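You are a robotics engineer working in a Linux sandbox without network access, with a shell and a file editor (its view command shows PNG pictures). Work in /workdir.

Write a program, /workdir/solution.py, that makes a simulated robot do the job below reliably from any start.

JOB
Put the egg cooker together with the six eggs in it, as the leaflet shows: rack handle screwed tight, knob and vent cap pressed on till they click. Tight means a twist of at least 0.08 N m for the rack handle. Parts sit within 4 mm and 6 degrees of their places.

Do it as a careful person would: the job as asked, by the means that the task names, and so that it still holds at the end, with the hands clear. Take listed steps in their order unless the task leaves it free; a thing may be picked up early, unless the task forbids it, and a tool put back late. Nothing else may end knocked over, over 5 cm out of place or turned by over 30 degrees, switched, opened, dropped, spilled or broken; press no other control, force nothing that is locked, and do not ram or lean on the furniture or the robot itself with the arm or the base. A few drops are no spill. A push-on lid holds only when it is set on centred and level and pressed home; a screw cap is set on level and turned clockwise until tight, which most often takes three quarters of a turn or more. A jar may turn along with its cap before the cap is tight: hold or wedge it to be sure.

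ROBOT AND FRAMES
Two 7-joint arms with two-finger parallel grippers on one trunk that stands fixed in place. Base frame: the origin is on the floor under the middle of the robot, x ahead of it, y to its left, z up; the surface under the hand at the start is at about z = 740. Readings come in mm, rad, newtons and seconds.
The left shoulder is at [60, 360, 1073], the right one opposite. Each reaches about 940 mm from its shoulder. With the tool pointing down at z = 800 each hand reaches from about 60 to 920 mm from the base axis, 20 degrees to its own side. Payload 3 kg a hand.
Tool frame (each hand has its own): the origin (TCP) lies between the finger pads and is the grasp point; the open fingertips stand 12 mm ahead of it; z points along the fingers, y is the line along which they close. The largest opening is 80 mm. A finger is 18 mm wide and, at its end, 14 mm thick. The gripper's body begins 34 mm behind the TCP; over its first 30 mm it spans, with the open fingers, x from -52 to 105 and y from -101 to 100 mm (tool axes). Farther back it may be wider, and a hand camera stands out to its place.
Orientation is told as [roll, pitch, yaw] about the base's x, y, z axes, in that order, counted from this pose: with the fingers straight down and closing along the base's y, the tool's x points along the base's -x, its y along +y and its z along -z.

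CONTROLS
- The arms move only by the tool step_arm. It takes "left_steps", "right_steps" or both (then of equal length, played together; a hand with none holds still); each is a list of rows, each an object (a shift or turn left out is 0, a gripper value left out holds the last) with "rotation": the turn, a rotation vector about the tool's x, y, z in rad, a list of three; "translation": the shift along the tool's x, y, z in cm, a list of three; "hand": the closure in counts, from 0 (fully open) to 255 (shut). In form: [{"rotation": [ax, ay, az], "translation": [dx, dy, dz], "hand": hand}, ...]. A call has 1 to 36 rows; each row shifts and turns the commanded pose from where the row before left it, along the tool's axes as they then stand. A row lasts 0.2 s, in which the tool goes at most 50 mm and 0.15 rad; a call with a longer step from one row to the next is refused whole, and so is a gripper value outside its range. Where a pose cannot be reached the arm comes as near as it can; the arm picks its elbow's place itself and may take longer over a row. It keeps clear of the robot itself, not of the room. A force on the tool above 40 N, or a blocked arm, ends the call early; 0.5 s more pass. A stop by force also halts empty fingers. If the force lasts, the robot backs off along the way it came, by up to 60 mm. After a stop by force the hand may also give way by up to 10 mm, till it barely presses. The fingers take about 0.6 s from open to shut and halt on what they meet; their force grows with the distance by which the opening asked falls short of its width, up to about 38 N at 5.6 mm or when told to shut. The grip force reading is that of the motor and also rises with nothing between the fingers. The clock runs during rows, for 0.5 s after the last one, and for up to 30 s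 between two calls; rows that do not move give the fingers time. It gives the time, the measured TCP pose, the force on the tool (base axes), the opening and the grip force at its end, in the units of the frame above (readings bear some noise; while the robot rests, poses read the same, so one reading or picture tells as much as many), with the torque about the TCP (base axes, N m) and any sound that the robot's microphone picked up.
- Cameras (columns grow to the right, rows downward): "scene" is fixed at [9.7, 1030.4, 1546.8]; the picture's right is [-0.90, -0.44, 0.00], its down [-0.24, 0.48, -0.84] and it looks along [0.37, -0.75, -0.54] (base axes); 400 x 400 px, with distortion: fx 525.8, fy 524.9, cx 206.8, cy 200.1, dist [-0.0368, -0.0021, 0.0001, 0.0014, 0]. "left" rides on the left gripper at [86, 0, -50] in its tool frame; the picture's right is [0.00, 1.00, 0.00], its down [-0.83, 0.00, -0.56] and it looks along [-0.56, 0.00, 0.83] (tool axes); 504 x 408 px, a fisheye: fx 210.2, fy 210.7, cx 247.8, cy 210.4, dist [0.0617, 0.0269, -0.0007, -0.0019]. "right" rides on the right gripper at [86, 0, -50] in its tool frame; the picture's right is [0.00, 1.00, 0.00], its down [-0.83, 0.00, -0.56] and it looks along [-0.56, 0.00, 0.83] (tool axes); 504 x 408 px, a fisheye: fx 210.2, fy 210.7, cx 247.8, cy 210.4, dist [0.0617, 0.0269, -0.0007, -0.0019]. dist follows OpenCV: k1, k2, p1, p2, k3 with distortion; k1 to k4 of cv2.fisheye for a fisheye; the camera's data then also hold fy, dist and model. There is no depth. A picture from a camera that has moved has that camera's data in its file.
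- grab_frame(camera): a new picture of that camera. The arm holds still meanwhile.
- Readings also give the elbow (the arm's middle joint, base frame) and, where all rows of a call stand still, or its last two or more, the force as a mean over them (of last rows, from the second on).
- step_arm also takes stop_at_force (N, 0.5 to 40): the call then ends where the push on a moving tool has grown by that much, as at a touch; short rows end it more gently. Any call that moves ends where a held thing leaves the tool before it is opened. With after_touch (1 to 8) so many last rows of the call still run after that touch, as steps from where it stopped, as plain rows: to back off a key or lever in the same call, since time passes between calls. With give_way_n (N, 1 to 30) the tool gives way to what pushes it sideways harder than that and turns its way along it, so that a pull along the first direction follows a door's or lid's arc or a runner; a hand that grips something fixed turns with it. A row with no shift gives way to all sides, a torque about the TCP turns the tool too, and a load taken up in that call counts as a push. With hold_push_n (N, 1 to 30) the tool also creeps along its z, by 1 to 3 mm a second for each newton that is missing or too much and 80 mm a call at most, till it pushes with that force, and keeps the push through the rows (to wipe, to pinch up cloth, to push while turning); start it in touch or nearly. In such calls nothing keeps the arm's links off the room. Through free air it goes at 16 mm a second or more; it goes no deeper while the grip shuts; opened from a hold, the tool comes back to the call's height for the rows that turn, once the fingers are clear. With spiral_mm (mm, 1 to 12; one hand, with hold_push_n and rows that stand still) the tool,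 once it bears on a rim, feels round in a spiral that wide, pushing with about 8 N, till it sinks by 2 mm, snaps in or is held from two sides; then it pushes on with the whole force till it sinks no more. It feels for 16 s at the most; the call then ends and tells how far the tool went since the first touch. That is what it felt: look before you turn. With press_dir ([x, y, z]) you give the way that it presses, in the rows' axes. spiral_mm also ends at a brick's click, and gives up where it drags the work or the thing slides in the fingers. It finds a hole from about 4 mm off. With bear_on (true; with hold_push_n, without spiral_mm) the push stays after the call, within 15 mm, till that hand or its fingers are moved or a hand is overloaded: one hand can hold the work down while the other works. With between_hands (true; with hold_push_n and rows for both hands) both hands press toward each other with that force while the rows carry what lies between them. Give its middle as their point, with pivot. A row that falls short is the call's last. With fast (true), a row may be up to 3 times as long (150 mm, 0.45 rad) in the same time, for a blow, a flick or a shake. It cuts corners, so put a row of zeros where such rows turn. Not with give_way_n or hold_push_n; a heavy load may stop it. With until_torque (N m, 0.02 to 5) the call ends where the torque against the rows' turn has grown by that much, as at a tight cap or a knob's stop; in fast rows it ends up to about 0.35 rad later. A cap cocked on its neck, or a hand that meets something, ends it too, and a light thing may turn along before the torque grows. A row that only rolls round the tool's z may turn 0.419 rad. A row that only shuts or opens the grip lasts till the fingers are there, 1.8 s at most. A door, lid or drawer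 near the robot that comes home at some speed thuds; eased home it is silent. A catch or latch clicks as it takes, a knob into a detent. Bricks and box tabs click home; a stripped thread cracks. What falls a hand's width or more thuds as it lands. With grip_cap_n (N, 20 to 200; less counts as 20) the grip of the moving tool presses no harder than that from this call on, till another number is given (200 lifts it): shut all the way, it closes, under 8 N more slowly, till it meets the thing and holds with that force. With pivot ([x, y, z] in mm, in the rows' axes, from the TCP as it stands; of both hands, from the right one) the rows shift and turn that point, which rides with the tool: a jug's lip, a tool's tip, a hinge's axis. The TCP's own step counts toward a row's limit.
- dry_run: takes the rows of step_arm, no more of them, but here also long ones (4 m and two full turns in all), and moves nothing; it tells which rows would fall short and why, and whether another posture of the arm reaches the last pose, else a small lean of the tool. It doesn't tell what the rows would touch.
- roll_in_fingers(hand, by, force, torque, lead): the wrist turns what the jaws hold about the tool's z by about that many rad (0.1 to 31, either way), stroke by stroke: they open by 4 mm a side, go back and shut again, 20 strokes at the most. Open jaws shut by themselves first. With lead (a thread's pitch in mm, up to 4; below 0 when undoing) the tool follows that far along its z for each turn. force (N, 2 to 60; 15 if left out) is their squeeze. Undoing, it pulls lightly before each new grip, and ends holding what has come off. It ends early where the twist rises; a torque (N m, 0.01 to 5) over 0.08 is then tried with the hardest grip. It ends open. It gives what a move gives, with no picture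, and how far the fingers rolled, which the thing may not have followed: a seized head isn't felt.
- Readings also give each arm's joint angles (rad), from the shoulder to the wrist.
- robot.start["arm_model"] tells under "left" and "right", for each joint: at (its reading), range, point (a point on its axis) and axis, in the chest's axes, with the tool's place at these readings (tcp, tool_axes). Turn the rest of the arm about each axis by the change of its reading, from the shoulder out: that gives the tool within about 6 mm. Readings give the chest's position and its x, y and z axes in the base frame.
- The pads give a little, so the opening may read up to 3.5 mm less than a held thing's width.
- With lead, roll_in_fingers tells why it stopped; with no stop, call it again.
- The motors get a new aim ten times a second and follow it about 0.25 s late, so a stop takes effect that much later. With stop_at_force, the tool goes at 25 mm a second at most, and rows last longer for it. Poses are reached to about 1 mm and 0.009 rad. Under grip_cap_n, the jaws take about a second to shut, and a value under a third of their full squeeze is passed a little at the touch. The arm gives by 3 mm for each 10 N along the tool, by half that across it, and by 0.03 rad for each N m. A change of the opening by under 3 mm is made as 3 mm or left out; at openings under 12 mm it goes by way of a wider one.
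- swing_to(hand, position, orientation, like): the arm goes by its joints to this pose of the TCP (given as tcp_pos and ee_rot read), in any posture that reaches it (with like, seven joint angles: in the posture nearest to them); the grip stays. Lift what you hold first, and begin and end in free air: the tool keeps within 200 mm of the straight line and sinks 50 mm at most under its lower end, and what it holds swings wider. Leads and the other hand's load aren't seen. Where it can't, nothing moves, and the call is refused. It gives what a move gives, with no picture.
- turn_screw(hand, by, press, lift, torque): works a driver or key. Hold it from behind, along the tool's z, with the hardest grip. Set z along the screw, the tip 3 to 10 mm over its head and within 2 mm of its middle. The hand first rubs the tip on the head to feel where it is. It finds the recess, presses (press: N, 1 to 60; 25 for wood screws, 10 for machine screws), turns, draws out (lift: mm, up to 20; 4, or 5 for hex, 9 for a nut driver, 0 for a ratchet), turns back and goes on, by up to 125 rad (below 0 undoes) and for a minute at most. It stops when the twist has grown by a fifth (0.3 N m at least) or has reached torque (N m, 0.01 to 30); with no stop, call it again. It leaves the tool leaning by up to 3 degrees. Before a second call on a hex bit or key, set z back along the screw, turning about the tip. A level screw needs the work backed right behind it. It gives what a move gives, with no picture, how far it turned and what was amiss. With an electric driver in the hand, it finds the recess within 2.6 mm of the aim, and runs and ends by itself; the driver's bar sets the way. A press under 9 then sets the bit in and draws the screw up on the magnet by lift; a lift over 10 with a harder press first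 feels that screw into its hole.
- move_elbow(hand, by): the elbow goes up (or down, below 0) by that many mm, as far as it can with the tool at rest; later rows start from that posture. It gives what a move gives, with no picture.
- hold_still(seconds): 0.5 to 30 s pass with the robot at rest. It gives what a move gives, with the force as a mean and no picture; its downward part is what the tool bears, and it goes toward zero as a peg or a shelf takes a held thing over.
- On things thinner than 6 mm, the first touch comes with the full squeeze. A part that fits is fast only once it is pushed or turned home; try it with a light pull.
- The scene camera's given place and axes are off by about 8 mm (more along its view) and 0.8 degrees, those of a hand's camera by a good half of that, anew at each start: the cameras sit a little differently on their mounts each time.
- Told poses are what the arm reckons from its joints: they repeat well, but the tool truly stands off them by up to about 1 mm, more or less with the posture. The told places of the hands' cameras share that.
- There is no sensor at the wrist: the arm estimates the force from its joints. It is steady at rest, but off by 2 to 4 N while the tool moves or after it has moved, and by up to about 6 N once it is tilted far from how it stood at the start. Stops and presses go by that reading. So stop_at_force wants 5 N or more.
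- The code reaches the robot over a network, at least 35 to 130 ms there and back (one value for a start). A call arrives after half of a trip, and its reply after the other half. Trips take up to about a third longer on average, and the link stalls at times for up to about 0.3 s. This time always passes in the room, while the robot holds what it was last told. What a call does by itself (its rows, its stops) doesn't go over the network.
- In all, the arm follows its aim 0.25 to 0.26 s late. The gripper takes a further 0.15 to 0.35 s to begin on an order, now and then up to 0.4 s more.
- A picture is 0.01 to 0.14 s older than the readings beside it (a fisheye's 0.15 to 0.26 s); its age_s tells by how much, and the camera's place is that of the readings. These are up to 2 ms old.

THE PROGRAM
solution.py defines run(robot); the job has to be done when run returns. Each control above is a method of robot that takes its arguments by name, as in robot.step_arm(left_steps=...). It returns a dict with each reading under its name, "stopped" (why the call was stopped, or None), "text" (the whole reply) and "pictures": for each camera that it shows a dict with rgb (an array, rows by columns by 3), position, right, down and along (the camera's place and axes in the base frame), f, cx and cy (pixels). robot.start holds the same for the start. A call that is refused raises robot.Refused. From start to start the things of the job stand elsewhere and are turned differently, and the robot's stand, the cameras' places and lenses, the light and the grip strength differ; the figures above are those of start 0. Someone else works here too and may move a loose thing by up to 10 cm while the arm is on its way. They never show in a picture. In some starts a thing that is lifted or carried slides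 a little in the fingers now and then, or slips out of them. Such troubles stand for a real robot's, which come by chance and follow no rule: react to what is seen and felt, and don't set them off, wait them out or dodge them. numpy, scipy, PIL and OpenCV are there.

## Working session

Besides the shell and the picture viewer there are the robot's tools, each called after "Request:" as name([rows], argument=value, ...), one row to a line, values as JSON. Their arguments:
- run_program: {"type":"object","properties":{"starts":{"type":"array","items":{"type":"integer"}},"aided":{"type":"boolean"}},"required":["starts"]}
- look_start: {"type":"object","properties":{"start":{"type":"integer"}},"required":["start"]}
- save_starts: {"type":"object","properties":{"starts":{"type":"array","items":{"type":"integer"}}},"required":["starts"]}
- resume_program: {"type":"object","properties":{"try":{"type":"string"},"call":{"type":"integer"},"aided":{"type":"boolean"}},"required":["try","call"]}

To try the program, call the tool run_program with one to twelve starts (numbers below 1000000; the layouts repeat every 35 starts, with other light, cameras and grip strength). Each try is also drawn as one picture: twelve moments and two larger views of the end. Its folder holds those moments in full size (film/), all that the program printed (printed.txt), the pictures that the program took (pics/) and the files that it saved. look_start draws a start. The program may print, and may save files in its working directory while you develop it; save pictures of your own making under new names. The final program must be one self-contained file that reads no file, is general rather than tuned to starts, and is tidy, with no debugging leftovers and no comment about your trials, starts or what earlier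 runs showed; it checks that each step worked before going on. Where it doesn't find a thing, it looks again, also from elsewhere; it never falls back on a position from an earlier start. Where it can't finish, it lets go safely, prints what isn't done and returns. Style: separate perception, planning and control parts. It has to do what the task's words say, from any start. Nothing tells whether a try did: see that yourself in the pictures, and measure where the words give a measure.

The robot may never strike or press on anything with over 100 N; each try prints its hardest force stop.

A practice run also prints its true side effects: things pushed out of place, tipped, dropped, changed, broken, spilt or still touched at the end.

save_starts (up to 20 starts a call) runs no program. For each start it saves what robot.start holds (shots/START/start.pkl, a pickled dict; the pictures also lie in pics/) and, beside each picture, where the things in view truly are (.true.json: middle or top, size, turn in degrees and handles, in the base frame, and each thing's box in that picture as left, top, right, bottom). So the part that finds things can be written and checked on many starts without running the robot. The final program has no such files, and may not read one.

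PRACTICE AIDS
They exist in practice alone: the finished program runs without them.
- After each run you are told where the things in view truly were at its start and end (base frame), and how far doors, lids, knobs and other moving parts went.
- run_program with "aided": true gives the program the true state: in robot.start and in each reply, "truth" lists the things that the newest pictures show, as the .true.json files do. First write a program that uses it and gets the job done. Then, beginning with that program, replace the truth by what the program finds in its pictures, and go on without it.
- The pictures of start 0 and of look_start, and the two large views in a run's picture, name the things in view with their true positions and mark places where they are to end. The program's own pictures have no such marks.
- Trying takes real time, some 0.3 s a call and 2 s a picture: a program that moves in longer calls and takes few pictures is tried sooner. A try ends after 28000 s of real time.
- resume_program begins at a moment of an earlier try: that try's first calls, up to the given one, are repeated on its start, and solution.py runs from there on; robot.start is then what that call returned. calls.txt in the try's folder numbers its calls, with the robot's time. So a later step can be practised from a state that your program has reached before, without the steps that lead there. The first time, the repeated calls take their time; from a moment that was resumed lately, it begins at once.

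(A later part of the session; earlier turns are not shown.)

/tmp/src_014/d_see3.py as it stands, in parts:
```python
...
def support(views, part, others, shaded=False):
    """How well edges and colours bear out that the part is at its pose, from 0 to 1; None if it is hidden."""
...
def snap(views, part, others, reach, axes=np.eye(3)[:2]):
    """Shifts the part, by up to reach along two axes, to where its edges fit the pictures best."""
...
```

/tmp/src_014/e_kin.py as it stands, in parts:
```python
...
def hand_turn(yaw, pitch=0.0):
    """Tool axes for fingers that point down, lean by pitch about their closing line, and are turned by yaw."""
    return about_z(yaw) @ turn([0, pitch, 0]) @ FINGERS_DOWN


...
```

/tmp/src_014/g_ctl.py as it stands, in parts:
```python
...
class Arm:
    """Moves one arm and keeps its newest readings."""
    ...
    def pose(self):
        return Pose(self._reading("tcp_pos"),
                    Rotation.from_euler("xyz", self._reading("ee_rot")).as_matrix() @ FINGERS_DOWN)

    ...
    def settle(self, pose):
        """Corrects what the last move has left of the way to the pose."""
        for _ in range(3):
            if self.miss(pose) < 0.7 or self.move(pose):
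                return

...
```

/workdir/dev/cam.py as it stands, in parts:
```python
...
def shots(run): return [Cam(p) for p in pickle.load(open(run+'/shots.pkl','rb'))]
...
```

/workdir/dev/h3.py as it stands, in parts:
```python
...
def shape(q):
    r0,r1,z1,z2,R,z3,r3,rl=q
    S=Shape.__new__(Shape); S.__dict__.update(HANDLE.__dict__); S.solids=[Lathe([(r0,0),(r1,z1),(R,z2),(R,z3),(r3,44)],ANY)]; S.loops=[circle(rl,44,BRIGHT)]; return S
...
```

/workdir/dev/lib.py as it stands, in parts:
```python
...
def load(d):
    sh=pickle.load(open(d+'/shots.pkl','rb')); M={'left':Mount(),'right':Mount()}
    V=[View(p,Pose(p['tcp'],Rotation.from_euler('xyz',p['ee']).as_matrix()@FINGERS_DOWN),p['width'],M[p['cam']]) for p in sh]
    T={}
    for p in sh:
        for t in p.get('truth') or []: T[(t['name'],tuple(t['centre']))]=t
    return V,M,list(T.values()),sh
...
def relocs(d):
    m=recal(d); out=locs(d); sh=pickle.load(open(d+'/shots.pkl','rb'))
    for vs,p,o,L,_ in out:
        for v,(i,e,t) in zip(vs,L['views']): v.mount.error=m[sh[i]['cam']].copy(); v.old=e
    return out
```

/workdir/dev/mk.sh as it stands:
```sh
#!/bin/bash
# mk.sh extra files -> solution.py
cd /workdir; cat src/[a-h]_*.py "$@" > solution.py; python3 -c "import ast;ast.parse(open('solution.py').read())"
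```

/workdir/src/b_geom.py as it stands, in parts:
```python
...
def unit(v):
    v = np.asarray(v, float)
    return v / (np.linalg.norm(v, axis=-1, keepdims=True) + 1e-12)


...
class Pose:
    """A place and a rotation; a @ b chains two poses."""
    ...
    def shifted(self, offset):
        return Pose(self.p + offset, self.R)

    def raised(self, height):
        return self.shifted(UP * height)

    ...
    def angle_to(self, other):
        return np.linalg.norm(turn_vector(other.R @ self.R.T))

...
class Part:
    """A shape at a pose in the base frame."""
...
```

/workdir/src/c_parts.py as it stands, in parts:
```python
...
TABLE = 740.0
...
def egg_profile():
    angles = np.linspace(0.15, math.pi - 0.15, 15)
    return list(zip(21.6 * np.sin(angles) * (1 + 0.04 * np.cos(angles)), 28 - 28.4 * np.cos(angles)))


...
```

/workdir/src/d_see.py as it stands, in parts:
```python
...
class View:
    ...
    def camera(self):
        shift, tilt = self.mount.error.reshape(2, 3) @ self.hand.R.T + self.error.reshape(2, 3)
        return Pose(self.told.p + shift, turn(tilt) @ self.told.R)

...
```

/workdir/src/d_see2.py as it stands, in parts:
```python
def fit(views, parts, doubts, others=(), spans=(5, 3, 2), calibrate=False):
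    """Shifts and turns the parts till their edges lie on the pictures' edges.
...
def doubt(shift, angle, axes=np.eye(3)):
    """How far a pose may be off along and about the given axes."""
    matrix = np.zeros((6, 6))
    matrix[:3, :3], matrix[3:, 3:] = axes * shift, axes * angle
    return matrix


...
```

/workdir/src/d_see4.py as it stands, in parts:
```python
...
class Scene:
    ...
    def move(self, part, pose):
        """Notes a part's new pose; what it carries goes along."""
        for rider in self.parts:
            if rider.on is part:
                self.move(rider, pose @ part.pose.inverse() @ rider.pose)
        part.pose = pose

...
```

```bash
cd /workdir; export OMP_NUM_THREADS=1; sed -i 's/21.6 \* np.sin(angles) \* (1 + 0.04 \* np.cos(angles)), 28 - 28.4 \* np.cos(angles)/21.3 * np.sin(angles) * (1 + 0.04 * np.cos(angles)), 28 - 28.05 * np.cos(angles)/' src/c_parts.py; python3 dev/e4.py
cat > dev/m3.py <<'E'
exec(open('/workdir/dev/lib.py').read())
out=[]
for d in sorted(glob.glob('/workdir/runs/01[34]_*'))[int(sys.argv[1])::2]:
    for vs,p,o,L,sh in relocs(d):
        v=vs[0]; a=L['a']
        if len(a)>1 and a[1]==0 and abs(np.linalg.norm(a[0][:3,1])-0.5)<1e-3:
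            ax=v.hand.R; q=Part(p.shape,p.pose); snap(vs,q,o,6,ax.T[::2]); fit(vs,[q],[doubt((3,1.2,3),0.012,ax)],o,(4,3,2,2))
            t=min(sh['truth'],key=lambda t:np.linalg.norm(np.array(t['centre'])-p.middle)); e=q.middle-t['centre']; los=unit(q.middle-v.camera.p)
            if t['tilt']<3: out.append((p.shape.name,[*(e@ax),e@los,e@np.cross(ax[:,1],los),np.linalg.norm(q.middle-v.camera.p),support(vs,q,o,shaded=True) or 0],d[14:],L['views'][0][0]))
pickle.dump(out,open('/tmp/m%s.pkl'%sys.argv[1],'wb'))
E
(python3 dev/m3.py 0 > /tmp/o0 2>&1 &) ; python3 dev/m3.py 1 > /tmp/o1 2>&1; sleep 15; cat /tmp/o0 /tmp/o1; cat > dev/m4.py <<'E'
import pickle,numpy as np
np.set_printoptions(precision=2,suppress=True,linewidth=170)
O=sum((pickle.load(open(f'/tmp/m{i}.pkl','rb')) for i in '01'),[])
for n in sorted({o[0] for o in O}):
    A=np.array([o[1] for o in O if o[0]==n]); print(n,len(A),np.median(A,0),A.std(0)[:5],A[:,6].min().round(2))
print([(o[0],o[2],o[3],np.array(o[1])[[0,1,2,6]]) for o in O if np.linalg.norm(o[1][:3])>3.5 and o[0] not in('lid','rack','upper tier')])
E
python3 dev/m4.py
```

```text
seated 51 [ -0.28  -0.03   0.09   0.14  -0.09 135.7 ] [1.01 0.51 0.88 1.26 0.46 7.3 ] rack-truth [-0.32 -0.07 -0.6 ]
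   [(9, -0.14), (15, 0.06), (21, 0.06), (27, 0.03), (33, 0.02), (39, 0.03), (45, -0.02), (51, -0.02)]
held 81 [-0.62 -0.11 -0.    0.51 -0.33 99.6 ] [0.82 0.62 0.48 0.72 0.62 5.9 ] rack-truth 
   [(3, 0.05), (9, 0.02), (15, -0.05), (21, -0.05), (45, -0.05), (51, -0.0)]
tray 106 [  0.05  -0.06  -0.48  -0.55  -0.01 132.27] [ 1.19  1.07  0.96  1.41  0.74 57.36] rack-truth 
   [(9, 0.08), (15, 0.12), (21, -0.04), (27, -0.16), (33, -0.09), (39, -0.05), (45, -0.0), (51, 0.08)]
egg 85 [ -0.65  -0.1    0.05   0.57  -0.24 100.66   0.81] [1.07 0.65 0.91 1.19 0.75] 0.38
lid 14 [ -0.33  -0.17   0.55   0.39  -0.07 113.01   0.53] [0.48 0.55 0.63 0.51 0.6 ] 0.45
poaching cup 53 [ -0.23   0.15  -0.43  -0.46  -0.41 108.87   0.64] [1.06 0.71 0.81 1.2  0.58] 0.44
rack 16 [ -0.24  -0.09  -0.06   0.11  -0.13 101.98   0.59] [0.53 0.5  0.39 0.46 0.47] 0.56
rack handle 17 [ -0.21  -0.02   0.03  -0.2   -0.56 107.34   0.67] [1.45 0.89 1.4  1.79 0.92] 0.52
timer knob 18 [ 64.71  16.9  -45.8  -80.7   -4.93 102.71   0.87] [55.54 40.85 16.94 42.12 40.4 ] 0.38
upper tier 14 [ -0.11   0.02  -0.56  -0.29  -0.35 131.23   0.6 ] [0.74 0.31 0.43 0.47 0.71] 0.58
vent cap 16 [ -1.29   0.35 -70.   -38.25 -59.07 103.4    0.75] [47.28 21.11 31.63 31.5  47.91] 0.41
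water beaker 16 [ -0.31  -0.27  -0.05   0.22  -0.21 109.15   0.58] [0.5  0.52 0.6  0.52 0.57] 0.51
[('timer knob', '013_start0', 11, array([ 85.02,   8.24, -45.45,   0.87])), ('egg', '013_start0', 31, array([-4.67,  0.38,  5.83,  0.74])), ('vent cap', '013_start0', 64, array([-14.88,   0.24, -70.36,   0.62])), ('timer knob', '013_start11', 11, array([ 84.5 ,   9.64, -44.86,   0.9 ])), ('vent cap', '013_start11', 67, array([-15.1 ,   1.7 , -71.03,   0.72])), ('timer knob', '013_start6', 14, array([-58.85, -37.68, -70.98,   0.45])), ('vent cap', '013_start6', 79, array([ -1.02,  -0.38, -72.72,   0.87])), ('timer knob', '014_start16', 14, array([ 58.42,  62.74, -44.95,   0.85])), ('rack handle', '014_start16', 31, array([-3.79, -0.72,  1.8 ,  0.61])), ('vent cap', '014_start16', 37, array([116.12,   8.98, -26.33,   0.81])), ('vent cap', '014_start16', 42, array([-46.61,  72.2 ,   2.06,   0.87])), ('timer knob', '014_start18', 11, array([ 77.85,   6.58, -59.31,   0.86])), ('rack handle', '014_start18', 36, array([ 1.97,  0.94, -5.08,  0.69])), ('timer knob', '014_start21', 11, array([ 58.87,  62.36, -46.07,   0.89])), ('egg', '014_start21', 40, array([-3.28, -0.87,  2.  ,  0.53])), ('egg', '014_start21', 49, array([-4.58, -0.59,  3.4 ,  0.56])), ('timer knob', '014_start23', 11, array([ 69.55,  50.15, -44.54,   0.92])), ('vent cap', '014_start23', 75, array([ -1.2 ,   0.45, -69.92,   0.89])), ('timer knob', '014_start4', 11, array([ 58.5 ,  62.31, -45.1 ,   0.88])), ('timer knob', '014_start8', 11, array([-76.59, -10.01, -59.48,   0.55])), ('vent cap', '014_start8', 73, array([  0.05,   1.4 , -70.19,   0.88])), ('timer knob', '013_start1', 11, array([ 85.36,   7.56, -43.94,   0.91])), ('vent cap', '013_start1', 61, array([ 25.28,  -1.37, -65.99,   0.85])), ('timer knob', '013_start19',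 11, array([ 70.28,  50.1 , -44.89,   0.9 ])), ('vent cap', '013_start19', 69, array([-26.27,  -2.41, -68.98,   0.69])), ('vent cap', '013_start19', 70, array([-31.54,  -2.3 , -64.55,   0.74])), ('timer knob', '014_start15', 11, array([ 59.76,  51.47, -55.83,   0.84])), ('vent cap', '014_start15', 67, array([ -3.56,   0.63, -68.74,   0.66])), ('timer knob', '014_start17', 11, array([ 76.73,  38.08, -45.52,   0.76])), ('vent cap', '014_start17', 68, array([ -1.23,  -0.25, -73.24,   0.8 ])), ('timer knob', '014_start20', 11, array([-74.01, -24.44, -60.04,   0.38])), ('timer knob', '014_start20', 12, array([ 88.93, -55.73,  12.36,   0.58])), ('timer knob', '014_start20', 17, array([-18.58, -71.33, -63.75,   0.66])), ('vent cap', '014_start20', 73, array([ -3.65,  -0.34, -70.09,   0.76])), ('timer knob', '014_start3', 11, array([ 72.8 ,  24.16, -59.27,   0.91])), ('vent cap', '014_start3', 78, array([ -0.96,   1.3 , -71.81,   0.41])), ('vent cap', '014_start3', 79, array([135.49,  54.23,  39.57,   0.51])), ('vent cap', '014_start3', 84, array([ -1.36,   0.25, -72.18,   0.57])), ('timer knob', '014_start7', 14, array([ 59.86,  50.55, -57.21,   0.91]))]
```

```bash
cd /workdir; cat > dev/x_desc.py <<'E'

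def log(*a): pass
def run(robot):
    np.set_printoptions(precision=2,suppress=True,linewidth=200,legacy='1.25')
    rng=np.random.default_rng(int(abs(robot.start['left_tcp_pos'][0])*10)); arm=Arm(robot,'right'); res={k:[] for k in 'ABCDE'}
    for n in range(8):
        goal=Pose([rng.uniform(430,640),rng.uniform(-150,-30),TABLE+230],hand_turn(rng.uniform(-0.5,1.8),rng.choice([0,0.17,-0.17])))
        for k in res:
            arm.move(goal.raised(31).shifted([*rng.normal(0,25,2),50]),40); arm.move(goal.raised(31).shifted([*rng.normal(0,3,2),0]),25)
            e=[]; rec=lambda:e.append(np.linalg.norm((arm.pose.p-goal.p)[:2]))
            arm.move(goal.raised(12),10); rec()
            if k in 'AC': arm.settle(goal.raised(12))
            if k in 'BCE': arm.move(goal.raised(4),1.5,stop_at_force=8)
            if k=='C': arm.settle(goal.raised(4))
            if k=='E': arm.move(goal.raised(2),1.5,stop_at_force=8)
            rec(); arm.move(goal,1.5,stop_at_force=8); rec()
            res[k].append(e+[np.degrees(arm.pose.angle_to(goal))])
    for k,v in res.items(): v=np.array(v); print(k,np.sqrt((v**2).mean(0)),v[:,2].max().round(1))
E
dev/mk.sh dev/x_desc.py
```

```text
(no output)
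```

Request:
run_program(starts=[0,1,2], aided=true)

```text
start 0: the program ran to its end; ended at 309 s after 211 calls; force stops 0; side effects: none; picture: runs/015_start0/film.png
truly, at the start (base frame, mm): egg cooker base middle [447.0, -60.0, 768.0], turned -90.0 degrees; egg rack middle [400.0, 242.0, 765.0], turned -32.0 degrees; fresh egg middle [523.0, -288.0, 768.0], turned -126.0 degrees; fresh egg middle [440.0, -270.0, 772.0], turned -90.0 degrees; fresh egg middle [325.0, -234.0, 768.0], turned 74.0 degrees; fresh egg middle [510.0, -363.0, 768.0], turned -99.0 degrees; fresh egg middle [368.0, -394.0, 772.0], turned -90.0 degrees; fresh egg middle [440.0, -394.0, 772.0], turned -90.0 degrees; upper tier middle [647.0, 210.0, 799.0], turned 172.0 degrees; poaching cup middle [699.0, 73.0, 756.0], turned 172.0 degrees; poaching cup middle [611.0, -12.0, 756.0], turned -67.0 degrees; poaching cup middle [619.0, -133.0, 756.0], turned -97.0 degrees; poaching cup middle [731.0, -86.0, 756.0], turned 23.0 degrees; cooker lid middle [675.0, -305.0, 778.0], turned -81.0 degrees; water beaker middle [441.0, -202.0, 773.0], turned -85.0 degrees; rack handle middle [379.0, -185.0, 752.0], turned 109.0 degrees
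truly, at the end (base frame, mm): egg cooker base middle [447.0, -60.0, 768.0], turned -90.0 degrees; egg rack middle [400.0, 242.0, 765.0], turned -32.0 degrees; fresh egg middle [523.0, -288.0, 768.0], turned -126.0 degrees; fresh egg middle [440.0, -270.0, 772.0], turned -90.0 degrees; fresh egg middle [325.0, -234.0, 768.0], turned 74.0 degrees; fresh egg middle [510.0, -363.0, 768.0], turned -99.0 degrees; fresh egg middle [368.0, -394.0, 772.0], turned -90.0 degrees; fresh egg middle [440.0, -394.0, 772.0], turned -90.0 degrees; upper tier middle [647.0, 210.0, 799.0], turned 172.0 degrees; poaching cup middle [699.0, 73.0, 756.0], turned 172.0 degrees; poaching cup middle [611.0, -12.0, 756.0], turned -67.0 degrees; poaching cup middle [619.0, -133.0, 756.0], turned -97.0 degrees; poaching cup middle [731.0, -86.0, 756.0], turned 23.0 degrees; cooker lid middle [675.0, -305.0, 778.0], turned -81.0 degrees; water beaker middle [441.0, -202.0, 773.0], turned -85.0 degrees; rack handle middle [379.0, -185.0, 752.0], turned 109.0 degrees
A [0.5  0.5  0.88 0.4 ] 1.7
B [0.51 0.44 0.34 0.32] 0.5
C [0.73 0.52 0.5  0.34] 0.8
D [0.47 0.47 0.42 0.32] 0.6
E [0.61 0.62 0.65 0.32] 0.9

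start 1: the program ran to its end; ended at 308 s after 198 calls; force stops 0; side effects: none; picture: runs/015_start1/film.png
truly, at the start (base frame, mm): egg cooker base middle [397.0, 91.0, 768.0], turned -90.0 degrees; egg rack middle [357.0, 372.0, 765.0], turned -30.0 degrees; fresh egg middle [318.0, -119.0, 772.0], turned -90.0 degrees; fresh egg middle [390.0, -119.0, 772.0], turned -90.0 degrees; fresh egg middle [359.0, -309.0, 768.0], turned -91.0 degrees; fresh egg middle [390.0, -181.0, 772.0], turned -90.0 degrees; fresh egg middle [247.0, -286.0, 768.0], turned 109.0 degrees; fresh egg middle [390.0, -243.0, 772.0], turned -90.0 degrees; upper tier middle [597.0, 366.0, 799.0], turned 67.0 degrees; poaching cup middle [565.0, 182.0, 756.0], turned -99.0 degrees; poaching cup middle [592.0, 96.0, 756.0], turned -95.0 degrees; poaching cup middle [646.0, -79.0, 756.0], turned -179.0 degrees; poaching cup middle [600.0, 8.0, 756.0], turned 152.0 degrees; cooker lid middle [585.0, -231.0, 778.0], turned -3.0 degrees; water beaker middle [450.0, -87.0, 773.0], turned -85.0 degrees; rack handle middle [307.0, -52.0, 762.0], turned -104.0 degrees
truly, at the end (base frame, mm): egg cooker base middle [397.0, 91.0, 768.0], turned -90.0 degrees; egg rack middle [357.0, 372.0, 765.0], turned -30.0 degrees; fresh egg middle [318.0, -119.0, 772.0], turned -90.0 degrees; fresh egg middle [390.0, -119.0, 772.0], turned -90.0 degrees; fresh egg middle [359.0, -309.0, 768.0], turned -91.0 degrees; fresh egg middle [390.0, -181.0, 772.0], turned -90.0 degrees; fresh egg middle [247.0, -286.0, 768.0], turned 109.0 degrees; fresh egg middle [390.0, -243.0, 772.0], turned -90.0 degrees; upper tier middle [597.0, 366.0, 799.0], turned 67.0 degrees; poaching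 cup middle [565.0, 182.0, 756.0], turned -99.0 degrees; poaching cup middle [592.0, 96.0, 756.0], turned -95.0 degrees; poaching cup middle [646.0, -79.0, 756.0], turned -179.0 degrees; poaching cup middle [600.0, 8.0, 756.0], turned 152.0 degrees; cooker lid middle [585.0, -231.0, 778.0], turned -3.0 degrees; water beaker middle [450.0, -87.0, 773.0], turned -85.0 degrees; rack handle middle [307.0, -52.0, 762.0], turned -104.0 degrees
A [0.55 0.44 0.36 0.28] 0.6
B [0.61 0.69 0.54 0.34] 1.0
C [0.51 0.36 0.47 0.33] 0.8
D [0.61 0.61 0.59 0.31] 0.9
E [0.41 0.49 0.46 0.35] 0.9

start 2: the program ran to its end; ended at 303 s after 208 calls; force stops 0; side effects: none; picture: runs/015_start2/film.png
truly, at the start (base frame, mm): egg cooker base middle [497.0, 61.0, 768.0], turned -86.0 degrees; egg rack middle [469.0, 297.0, 765.0], turned -90.0 degrees; fresh egg middle [425.0, -176.0, 772.0], turned -87.0 degrees; fresh egg middle [497.0, -172.0, 772.0], turned -87.0 degrees; fresh egg middle [428.0, -237.0, 772.0], turned -87.0 degrees; fresh egg middle [500.0, -234.0, 772.0], turned -87.0 degrees; fresh egg middle [431.0, -299.0, 772.0], turned -87.0 degrees; fresh egg middle [776.0, -180.0, 768.0], turned -151.0 degrees; upper tier middle [635.0, 293.0, 799.0], turned -92.0 degrees; poaching cup middle [770.0, 286.0, 756.0], turned -110.0 degrees; poaching cup middle [684.0, 77.0, 756.0], turned -175.0 degrees; poaching cup middle [677.0, -15.0, 756.0], turned -92.0 degrees; poaching cup middle [786.0, -40.0, 756.0], turned -5.0 degrees; cooker lid middle [637.0, -222.0, 778.0], turned -88.0 degrees; water beaker middle [510.0, -95.0, 773.0], turned -80.0 degrees; rack handle middle [393.0, -98.0, 752.0], turned 116.0 degrees
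truly, at the end (base frame, mm): egg cooker base middle [497.0, 61.0, 768.0], turned -86.0 degrees; egg rack middle [469.0, 297.0, 765.0], turned -90.0 degrees; fresh egg middle [425.0, -176.0, 772.0], turned -87.0 degrees; fresh egg middle [497.0, -172.0, 772.0], turned -87.0 degrees; fresh egg middle [428.0, -237.0, 772.0], turned -87.0 degrees; fresh egg middle [500.0, -234.0, 772.0], turned -87.0 degrees; fresh egg middle [431.0, -299.0, 772.0], turned -87.0 degrees; fresh egg middle [776.0, -180.0, 768.0], turned -151.0 degrees; upper tier middle [635.0, 293.0, 799.0], turned -92.0 degrees; poaching cup middle [770.0, 286.0, 756.0], turned -110.0 degrees; poaching cup middle [684.0, 77.0, 756.0], turned -175.0 degrees; poaching cup middle [677.0, -15.0, 756.0], turned -92.0 degrees; poaching cup middle [786.0, -40.0, 756.0], turned -5.0 degrees; cooker lid middle [637.0, -222.0, 778.0], turned -88.0 degrees; water beaker middle [510.0, -95.0, 773.0], turned -80.0 degrees; rack handle middle [393.0, -98.0, 752.0], turned 116.0 degrees
A [0.6  0.41 0.57 0.3 ] 0.9
B [0.67 0.59 0.51 0.21] 0.8
C [0.62 0.41 0.53 0.39] 1.0
D [0.46 0.46 0.47 0.41] 0.7
E [0.57 0.45 0.53 0.29] 0.9
```

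```bash
cd /workdir; export OMP_NUM_THREADS=1; grep -H -B6 "isn't where it was\|has shifted" runs/01[1-4]_*/log.txt | grep -E "plan|TROUBLE" | cut -c1-150 | sed 's/log.txt//; s/runs.//' | head -30; cat > dev/mv.py <<'E'
import pickle,glob,re,sys,numpy as np
for d in sorted(glob.glob(sys.argv[1])):
    S=pickle.load(open(d+'/shots.pkl','rb')); known=[]; o=[]
    if not S or not S[0].get('truth'): continue
    for i,s in enumerate(S):
        for t in s['truth']:
            c=np.array(t['centre'])
            if c[2]>800 or s['width']<79 and np.linalg.norm(c-s['tcp'])<75: continue
            if not any(n==t['name'] and np.linalg.norm(c-k)<12 for n,k in known):
                if i>=10: o.append('%d:%s%s'%(i,t['name'][-6:],c.astype(int)))
                known.append((t['name'],c))
    print(d[5:],' '.join(x for x in o if 'rack[' not in x or 0)[:260])
E
python3 dev/mv.py 'runs/01[2-4]_*'
```

```text
013_start11/-> plan poaching cup seat right 11.7 [(18.0, array([835., -91., 777.]), 10, 18), (4.5, array([610.,  88., 900.]), 10, 31)]
013_start11/:> TROUBLE the poaching cup isn't where it was
013_start19/-> plan vent cap seat right 12.4 [(9.0, array([ 402., -161.,  757.]), 20, 80), (4.5, array([458., -14., 966.]), 19, 86)]
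013_start19/:> TROUBLE the vent cap isn't where it was
014_start16/:> TROUBLE the rack isn't where it was
014_start16/-> plan rack handle seat right 19.0 [(18.0, array([291., 256., 758.]), 29, 84), (18.0, array([ 480., -114.,  859.]), 50, 81)]
014_start16/:> TROUBLE the rack handle isn't where it was
014_start18/-> plan rack handle seat left 14.9 [(4.5, array([ 511., -100.,  761.]), 13, 24), (18.0, array([589.,  56., 859.]), 70, 23)]
014_start18/:> TROUBLE the rack handle has shifted
012_start1 16:beaker[314  50 787] 41:sh egg[ 410 -307  767]
012_start10 16:beaker[ 417 -102  787] 19:handle[ 398 -171  762]
012_start11 
012_start12 16:beaker[415   2 787] 54:nt cap[358  89 747] 59:r knob[416  79 779]
012_start2 18:beaker[418  15 787]
012_start5 16:beaker[ 465 -102  787]
013_start0 16:beaker[ 367 -101  787]
013_start1 16:beaker[315  49 787]
013_start11 16:beaker[465  -3 787] 43:nt cap[509 201 747] 51:ng cup[836 -17 756]
013_start19 16:beaker[342 -42 787]
013_start6 13:ng cup[ 775 -450  756] 19:beaker[515 -46 787]
014_start15 16:beaker[ 464 -153  787]
014_start16 12:r tier[567 181 799] 19:beaker[ 366 -153  787] 43:handle[231 284  23]
014_start17 16:beaker[410  10 787]
014_start18 16:beaker[470  10 787] 24:sh egg[444 257 768] 32:sh egg[520 378 768] 35:sh egg[549 270 768] 44:sh egg[  5646 -20251 -60000]
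014_start20 22:beaker[465 -50 787]
014_start21 16:beaker[324  -6 787] 24:er lid[ 611 -346  778] 60:ng cup[ 730 -162  756]
014_start22 15:ng cup[490  73 756]
014_start23 16:beaker[420  11 787]
014_start3 16:beaker[474 -46 787] 24:handle[477 189 752] 64:ng cup[803 -19 756]
014_start4 16:beaker[401 -86 787] 24:handle[403 170 752]
014_start7 13:ng cup[ 717 -450  756] 19:beaker[464   0 787] 59:nt cap[408 -30 747]
014_start8 16:beaker[501   6 787] 24:ng cup[536 286 756]
```

```bash
cd /workdir && wc -l src/* && cat src/a_head.py src/b_geom.py src/c_parts.py
```

```text
   18 src/a_head.py
  295 src/b_geom.py
   80 src/c_parts.py
  159 src/d_see.py
   50 src/d_see2.py
  227 src/d_see3.py
  122 src/d_see4.py
  101 src/e_kin.py
  263 src/f_plan.py
  124 src/f_plan2.py
  145 src/g_ctl.py
  402 src/h_job.py
 1986 total
"""Assembles the egg cooker as its leaflet shows.

Order of work: beaker and timer knob, rack, rack handle, six eggs, upper tier,
four poaching cups, lid, vent cap.  Lengths are in mm, angles in rad.

The file has five parts: geometry (poses and shapes), perception (finding parts
in the hand cameras' pictures), planning (reach and clearance), control (moving
one arm) and the job itself.
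"""
import copy
import itertools
import math

import cv2
import numpy as np
from scipy import ndimage
from scipy.spatial.transform import Rotation


# =============================================================================
# Geometry
# =============================================================================

UP = np.array([0.0, 0.0, 1.0])


def unit(v):
    v = np.asarray(v, float)
    return v / (np.linalg.norm(v, axis=-1, keepdims=True) + 1e-12)


def turn(vector):
    """Rotation matrix of a rotation vector."""
    return cv2.Rodrigues(np.asarray(vector, float))[0]


def turn_vector(matrix):
    return Rotation.from_matrix(matrix).as_rotvec()


def about_z(angle):
    return turn(UP * angle)


def swing_between(a, b):
    """The smallest rotation that takes direction a to direction b."""
    normal = np.cross(a, b)
    size = np.linalg.norm(normal)
    if size < 1e-9:
        normal = np.cross(a, [1.0, 0.0, 0.0] if abs(a[0]) < 0.9 else [0.0, 1.0, 0.0])
    return turn(unit(normal) * math.atan2(size, np.dot(a, b)))


def wrap(angle, period=2 * math.pi):
    return (angle + period / 2) % period - period / 2


class Pose:
    """A place and a rotation; a @ b chains two poses."""

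    def __init__(self, p=(0.0, 0.0, 0.0), R=None):
        self.p = np.array(p, float)
        self.R = np.eye(3) if R is None else np.array(R, float)

    @staticmethod
    def flat(x, y, z, yaw=0.0):
        return Pose([x, y, z], about_z(yaw))

    def __matmul__(self, other):
        return Pose(self.p + self.R @ other.p, self.R @ other.R)

    def inverse(self):
        return Pose(-self.R.T @ self.p, self.R.T)

    def to_world(self, points):
        return np.asarray(points, float) @ self.R.T + self.p

    def to_local(self, points):
        return (np.asarray(points, float) - self.p) @ self.R

    def shifted(self, offset):
        return Pose(self.p + offset, self.R)

    def raised(self, height):
        return self.shifted(UP * height)

    def turned(self, matrix, pivot):
        return Pose(pivot + matrix @ (self.p - pivot), matrix @ self.R)

    def angle_to(self, other):
        return np.linalg.norm(turn_vector(other.R @ self.R.T))

    @property
    def axis(self):
        return self.R[:, 2]

    @property
    def tilt(self):
        return math.acos(np.clip(self.R[2, 2], -1, 1))

    @property
    def yaw(self):
        return math.atan2(self.R[1, 0] - self.R[0, 1], self.R[0, 0] + self.R[1, 1])


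# Colour cues, as weights on the logarithms of red, green and blue.  An edge's
# cue says in which way its inner side differs from its outer side.
ANY = np.zeros(3)
BRIGHT = np.array([1.0, 1.0, 1.0]) / 3
TEAL = np.array([-1.0, 0.7, 0.3])
RED = np.array([1.0, -1.0, 0.0])
PALE = np.array([-1.0, 0.0, 1.0])


class Loop:
    """A level edge with the form of a rounded rectangle or a circle."""

    def __init__(self, half, corner, z, cue, at=(0.0, 0.0), keep=None, spacing=4.0):
        hx, hy = (half, half) if np.isscalar(half) else half
        points, normals = [], []
        arc_count = max(4, round(corner * math.pi / 2 / spacing))
        for quarter, (sx, sy) in enumerate(((1, 1), (-1, 1), (-1, -1), (1, -1))):
            angles = (quarter + (np.arange(arc_count) + 0.5) / arc_count) * math.pi / 2
            out = np.stack([np.cos(angles), np.sin(angles)], 1)
            centre = np.array([sx * (hx - corner), sy * (hy - corner)])
            points.append(centre + corner * out)
            normals.append(out)
            following = centre * ((-1, 1) if quarter % 2 == 0 else (1, -1))
            count = round(np.linalg.norm(following - centre) / spacing)
            side = np.array([-math.sin(quarter * math.pi / 2), math.cos(quarter * math.pi / 2)])
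            shares = (np.arange(count)[:, None] + 0.5) / max(count, 1)
            points.append(centre + shares * (following - centre) + corner * side)
            normals.append(np.tile(side, (count, 1)))
        points, normals = np.concatenate(points) + at, np.concatenate(normals)
        if keep:
            normals, points = normals[keep(points)], points[keep(points)]
        self.points = np.column_stack([points, np.full(len(points), z)])
        self.normals = np.column_stack([normals, np.zeros(len(points))])
        self.tangents = np.cross(UP, self.normals)
        self.z, self.cue = z, cue


class Line:
    """A straight edge that shows from any side."""

    def __init__(self, start, end, outward, cue):
        self.points = np.linspace(start, end, 5)
        self.tangents, self.normals = (np.tile(unit(v), (5, 1)) for v in (np.subtract(end, start), outward))
        self.z, self.cue = -math.inf, cue


def circle(radius, z, cue, at=(0.0, 0.0)):
    return Loop(radius, radius, z, cue, at, spacing=3.0)


class Prism:
    """An upright solid on a rounded rectangle."""

    def __init__(self, half, corner, z0, z1, at=(0.0, 0.0)):
        self.half, self.corner, self.at = np.broadcast_to(half, 2), corner, np.array(at)
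        self.z0, self.z1 = z0, z1

    def distance(self, points):
        q = np.abs(points[..., :2] - self.at) - self.half + self.corner
        side = (np.hypot(np.maximum(q[..., 0], 0), np.maximum(q[..., 1], 0))
                + np.minimum(q.max(-1), 0) - self.corner)
        end = np.maximum(self.z0 - points[..., 2], points[..., 2] - self.z1)
        return np.hypot(np.maximum(side, 0), np.maximum(end, 0)) + np.minimum(np.maximum(side, end), 0)

    def surface(self, spacing):
        """Points that cover the solid's skin."""
        levels = np.linspace(self.z0, self.z1, math.ceil((self.z1 - self.z0) / spacing) + 1)
        grids = [np.linspace(-h, h, math.ceil(2 * h / spacing) + 1) for h in self.half]
        x, y = (g.ravel() for g in np.meshgrid(*grids))
        rim = (np.abs(x) == self.half[0]) | (np.abs(y) == self.half[1])
        flat = np.column_stack([x, y])
        core = np.clip(flat, self.corner - self.half, self.half - self.corner)
        reach = np.linalg.norm(flat - core, axis=1, keepdims=True)
        flat = core + unit(flat - core) * np.minimum(reach, self.corner) + self.at
        layers = [flat if z in (self.z0, self.z1) else flat[rim] for z in levels]
        return np.concatenate([np.column_stack([f, np.full(len(f), z)]) for f, z in zip(layers, levels)])


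class Lathe:
    """A solid of revolution, from (radius, height) pairs that go upward."""

    def __init__(self, profile, cue=None, at=(0.0, 0.0)):
        self.profile = np.array([(0, profile[0][1]), *profile, (0, profile[-1][1])], float)
        self.cue, self.at = cue, np.array([*at, 0.0])
        self.steps = np.diff(self.profile, axis=0)
        self.faces = unit(self.steps[:, ::-1] * (1, -1))
        self.z0, self.z1 = self.profile[0, 1], self.profile[-1, 1]

    def radius_at(self, z):
        return np.interp(z, self.profile[1:-1, 1], self.profile[1:-1, 0], left=0, right=0)

    def distance(self, points):
        r = np.hypot(points[..., 0] - self.at[0], points[..., 1] - self.at[1])
        z = points[..., 2]
        nearest = np.full(r.shape, np.inf)
        for (r0, z0), (dr, dz) in zip(self.profile, self.steps):
            share = np.clip(((r - r0) * dr + (z - z0) * dz) / (dr * dr + dz * dz), 0, 1)
            nearest = np.minimum(nearest, (r - r0 - share * dr) ** 2 + (z - z0 - share * dz) ** 2)
        return np.sqrt(nearest) * np.where(r < self.radius_at(z), -1, 1)

    def _along_profile(self, spacing):
        """Points on the profile and the profile's normals there."""
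        counts = np.maximum(1, np.round(np.linalg.norm(self.steps, axis=1) / spacing)).astype(int)
        index = np.repeat(np.arange(len(counts)), counts)
        shares = np.concatenate([(np.arange(n) + 0.5) / n for n in counts])
        return self.profile[index] + shares[:, None] * self.steps[index], self.faces[index]

    def surface(self, spacing):
        rings = np.concatenate([self._along_profile(spacing)[0], self.profile])
        angles = [np.linspace(0, 2 * math.pi, math.ceil(2 * math.pi * r / spacing) + 1, endpoint=False)
                  for r, _ in rings]
        return self.at + np.concatenate([np.column_stack([r * np.cos(a), r * np.sin(a), np.full(len(a), z)])
                                         for (r, z), a in zip(rings, angles)])

    def outline(self, eye):
        """Points of the outline as seen from eye, with their outward normals."""
        eye = eye - self.at
        reach, bearing = math.hypot(eye[0], eye[1]) + 1e-6, math.atan2(eye[1], eye[0])
        rz, normal = self._along_profile(2.5)
        cosine = (rz[:, 0] - normal[:, 1] * (eye[2] - rz[:, 1]) / np.maximum(normal[:, 0], 1e-6)) / reach
        seen = np.abs(cosine) < 0.98
        angles = bearing + np.concatenate([np.arccos(cosine[seen]), -np.arccos(cosine[seen])])
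        rz, normal = np.tile(rz[seen], (2, 1)), np.tile(normal[seen], (2, 1))

        def revolve(pairs, angles):
            return np.column_stack([pairs[:, 0] * np.cos(angles), pairs[:, 0] * np.sin(angles), pairs[:, 1]])

        points, normals = [revolve(rz, angles)], [revolve(normal, angles)]
        for (r, z), below, above in zip(self.profile[1:-1], self.faces[:-1], self.faces[1:]):
            if below[0] * above[1] - below[1] * above[0] <= 0:
                continue
            angles = bearing + np.linspace(0, 2 * math.pi, max(12, round(2.5 * r)), endpoint=False)
            facing = [n[0] * (reach * np.cos(angles - bearing) - r) + n[1] * (eye[2] - z) for n in (below, above)]
            edge = facing[0] * facing[1] < 0
            blend = np.abs(facing[1][edge, None]) * below + np.abs(facing[0][edge, None]) * above
            points.append(revolve(np.tile((r, z), (edge.sum(), 1)), angles[edge]))
            normals.append(revolve(unit(blend), angles[edge]))
        return np.concatenate(points) + self.at, np.concatenate(normals)


class Shape:
    """A part's solids, visible edges and colour; the origin is the middle of its foot."""

    def __init__(self, name, solids, loops=(), tint=(0, 0, 0), symmetry=0, tilts=(0,), fallen=(), decks=(), bulk=()):
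        self.name, self.solids, self.loops = name, solids, loops
        self.tint = np.array(tint)  # its colour against the table top's, as View.tints counts it
        self.symmetry = symmetry  # smallest turn that leaves it alike; 0 for a round part
        self.tilts = np.radians(tilts)  # tilts of its axis at which it usually rests on the table
        self.all_tilts = np.radians([*tilts, *fallen])  # and those that it may take after a fall
        self.decks = decks  # heights at which other parts may come to lie on it
        self.skin = np.concatenate([s.surface(6.0) for s in solids])
        self.fine_skin = np.concatenate([s.surface(1.0) for s in (*solids, *bulk)]).astype(np.float32)
        self.height = max(s.z1 for s in solids)
        self.middle = UP * self.height / 2
        self.radius = np.hypot(self.skin[:, 0], self.skin[:, 1]).max()
        self.reach = np.linalg.norm(self.skin - self.middle, axis=1).max()

    def distance(self, points):
        return np.min([s.distance(points) for s in self.solids], axis=0)

    def resting(self, tilt):
        """Its pose at that tilt, counted from the point of the table under its middle."""
        R = turn([0, tilt, 0])
        return Pose(-R @ self.middle - UP * ((self.skin - self.middle) @ R[2]).min(), R)

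    def settled(self, pose, like):
        """The pose with the tilt and the height of another pose, and its own place and heading."""
        middle = pose.to_world(self.middle)
        heading = math.atan2(np.cross(like.axis, pose.axis)[2], like.axis[:2] @ pose.axis[:2]) * (like.tilt > 0.5)
        pose = pose.turned(swing_between(pose.axis, about_z(heading) @ like.axis), middle)
        return pose.raised(like.to_world(self.middle)[2] - middle[2])

    def alike_near(self, goal, pose):
        """The goal, turned about its axis as near to the pose as leaves the shape looking the same."""
        yaw = (goal.inverse() @ pose).yaw
        return goal @ Pose(R=about_z(yaw - wrap(yaw, self.symmetry) if self.symmetry else yaw))

    def edges(self, eye):
        """Edge points, their tangents, outward normals and cues, as seen from eye."""
        parts = [(loop.points, loop.tangents, loop.normals, loop.cue) for loop in self.loops if eye[2] > loop.z]
        for solid in self.solids:
            if isinstance(solid, Lathe) and solid.cue is not None:
                points, normals = solid.outline(eye)
                parts.append((points, unit(np.cross(normals, eye - points)), normals, solid.cue))
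        if not parts:
            return (np.zeros((0, 3)),) * 4
        cues = np.concatenate([np.tile(part[3], (len(part[0]), 1)) for part in parts])
        return (*(np.concatenate([part[i] for part in parts]) for i in range(3)), cues)


class Part:
    """A shape at a pose in the base frame."""

    def __init__(self, shape, pose):
        self.shape, self.pose = shape, pose
        self.on = None  # the part that carries it, once it is in its seat

    @property
    def middle(self):
        return self.pose.to_world(self.shape.middle)

    def distance(self, points):
        """Distance of points from the part; only a lower bound for far points."""
        result = np.linalg.norm(points - self.middle, axis=-1) - self.shape.reach
        near = result < 30
        if near.any():
            result[near] = self.shape.distance(self.pose.to_local(points[near]))
        return result

# -----------------------------------------------------------------------------
# The cooker's parts and the hand.  A part's y axis runs along its long side;
# the base's control panel lies on its -x side.
# -----------------------------------------------------------------------------

TABLE = 740.0
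WELL, SHAFT = (-114.0, -40.0), (-111.0, 38.0)
EGG_HOLES = [(x, y) for y in (0, -60, 60) for x in (35, -35)]
CUP_HOLES = [(x, y) for x in (32.7, -32.7) for y in (-50, 50)]


def lip(z0, z1):
    """The low wall round the top of the base and of the tier."""
    return ([Prism((2, 82), 1, z0, z1, (x, 0)) for x in (-69, 69)]
            + [Prism((55, 2), 1, z0, z1, (0, y)) for y in (-96, 96)]
            + [Prism(3, 3, z0, z1, (x, y)) for x in (-63, 63) for y in (-90, 90)])


def egg_profile():
    angles = np.linspace(0.15, math.pi - 0.15, 15)
    return list(zip(21.3 * np.sin(angles) * (1 + 0.04 * np.cos(angles)), 28 - 28.05 * np.cos(angles)))


BASE = Shape(
    "base",
    [Prism((77, 104), 31, 0, 40.5), Prism((40, 74.5), 12.5, 0, 28, (-102.3, 0)), *lip(40, 56),
     Prism((5, 75), 1, 40, 47.5, (-72, 0)), Lathe([(2.8, 28), (2.8, 39)], -BRIGHT, SHAFT)],
    [Loop((66.6, 93.5), 20, 56, -BRIGHT), Loop((66.6, 93.5), 20, 40.7, BRIGHT),
     Loop((76.6, 103.4), 31, 47.6, BRIGHT + PALE / 2, keep=lambda p: p[:, 0] > -60),
     Loop((40, 74.1), 12.5, 28, BRIGHT + PALE / 2, (-101.6, 0), keep=lambda p: p[:, 0] < -84),
     circle(16.5, 28, -BRIGHT, WELL)],
    tint=(-0.15, 0.29, 0.3), symmetry=2 * math.pi, decks=(14, 28, 40))
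RACK = Shape(
    "rack",
    [Prism((65, 92), 18, 0, 15), Lathe([(7.8, 19), (7.8, 41)], -BRIGHT), Lathe([(3, 41), (3, 51)], -TEAL)],
    [Loop((64.7, 91.5), 18, 19.6, TEAL + BRIGHT), *(circle(18.5, 19.6, -BRIGHT, at) for at in EGG_HOLES),
     *(circle(16, 15, -TEAL, at) for at in EGG_HOLES)],
    tint=(-0.67, 0.29, -0.15), symmetry=math.pi, decks=(5, 12, 19), bulk=[Prism((65, 92), 18, 0, 19)])
TIER = Shape(
    "upper tier",
    [Prism((75, 102), 28, 0, 88), *lip(88, 96), Lathe([(7.8, 88), (7.8, 118)], -BRIGHT)],
    [Loop((66.2, 93.1), 20, 96, -BRIGHT), Loop((74.5, 101.4), 28, 88, BRIGHT),
     *(circle(24.9, 88, -BRIGHT, at) for at in CUP_HOLES)],
    tint=(-0.14, 0.2, 0.15), symmetry=math.pi, decks=(74, 88))
LID = Shape(
    "lid",
    [Prism((75, 102), 28, 0, 20), Prism((69, 96), 22, 20, 34), Prism((61.5, 88.7), 14.5, 34, 46),
     Lathe([(15.8, 46.4), (12.8, 50), (11.8, 50.5), (11.8, 70.3), (5.8, 70.3), (5.8, 77)], -BRIGHT)],
    [Loop((61.1, 88.1), 14.5, 47.2, BRIGHT), Loop((74.6, 101.5), 28, 18, PALE / 2 + TEAL / 2)],
    tint=(-0.2, 0.27, 0.05), symmetry=math.pi, decks=(46,))
CUP = Shape("poaching cup", [Lathe([(19.3, 0), (21.5, 13.5), (27.5, 13.5), (28.3, 32)], RED)],
            [circle(25.8, 32, -BRIGHT)], tint=(0.39, -0.38, -0.6), fallen=(87.5, 180))
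KNOB = Shape("timer knob", [Lathe([(14.5, 0), (13, 18)], -BRIGHT)], tint=(-0.15, 0.19, -0.75), fallen=(94.8, 180))
CAP = Shape("vent cap", [Lathe([(11.8, 0), (11.8, 12.4), (9.8, 14.7)], RED)], tint=(0.67, 0.13, -0.37),
            fallen=(90, 180))
BEAKER = Shape("water beaker", [Lathe([(12.6, 0), (17, 66)], ANY)],
               [circle(14.6, 66, -BRIGHT), circle(17.2, 66, BRIGHT)], tint=(-0.08, 0.14, -0.3), fallen=(86.2,))
EGG = Shape("egg", [Lathe(egg_profile(), ANY)], tint=(0.02, -0.04, -0.1), tilts=(0, 87))
HANDLE = Shape("rack handle", [Lathe([(7.9, 0), (6.8, 26.8), (13.7, 31.6), (13.7, 41.6), (12, 44)], ANY)],
               [circle(11.9, 44, BRIGHT)], tint=(-0.68, 0.23, -0.35), tilts=(0, 79), fallen=(180,))
LEAFLET = Shape("leaflet", [Prism((153, 210), 1, 0, 2)],
                [Loop((148.5, 210), 1, 2, BRIGHT + PALE, (-4.5, 0), keep=lambda p: p[:, 0] > 85, spacing=6)],
                tint=(-0.16, 0.23, 0.25), symmetry=2 * math.pi, tilts=(60,))

# The hand in the tool's axes.
CAMERA = np.array([86.0, 0.0, -50.0])
PALM = Prism((19, 101), 6, -60, -34)
HAND_BODY = [PALM, Prism((26, 102), 8, -106, -60), Prism((17, 18), 1, -80, -42, (-37, 0)),
             Prism((16, 18), 1, -82, -47, (89, 0)), Prism((26, 8), 1, -96, -68, (50, 0))]
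# The edges of the dark pads of the fully open fingers, as the hand's camera sees them.
PADS = Shape("pads", [PALM], [Line(*np.multiply(line, (1, side, 1)), -BRIGHT) for side in (-1, 1) for line in (
    ((9, 41, 9), (9, 47, 9), (0, 0, 1)), ((9, 49, 7), (9, 49, -4), (0, 1, 0)),
    ((7, 49, -5.3), (-5, 49, -5.3), (0, 0, -1)), ((-9.5, 41, -5.3), (-9.5, 47, -5.3), (-1, 0, 0)))])


def finger_solids(opening):
    sections = (((9, 7), 7, -8, 12), ((9.5, 7), 12, -19, -8), ((10.5, 10), 16, -34, -19))
    return [Prism(half, 1, z0, z1, (0, side * (opening / 2 + out)))
            for side in (-1, 1) for half, out, z0, z1 in sections]
```

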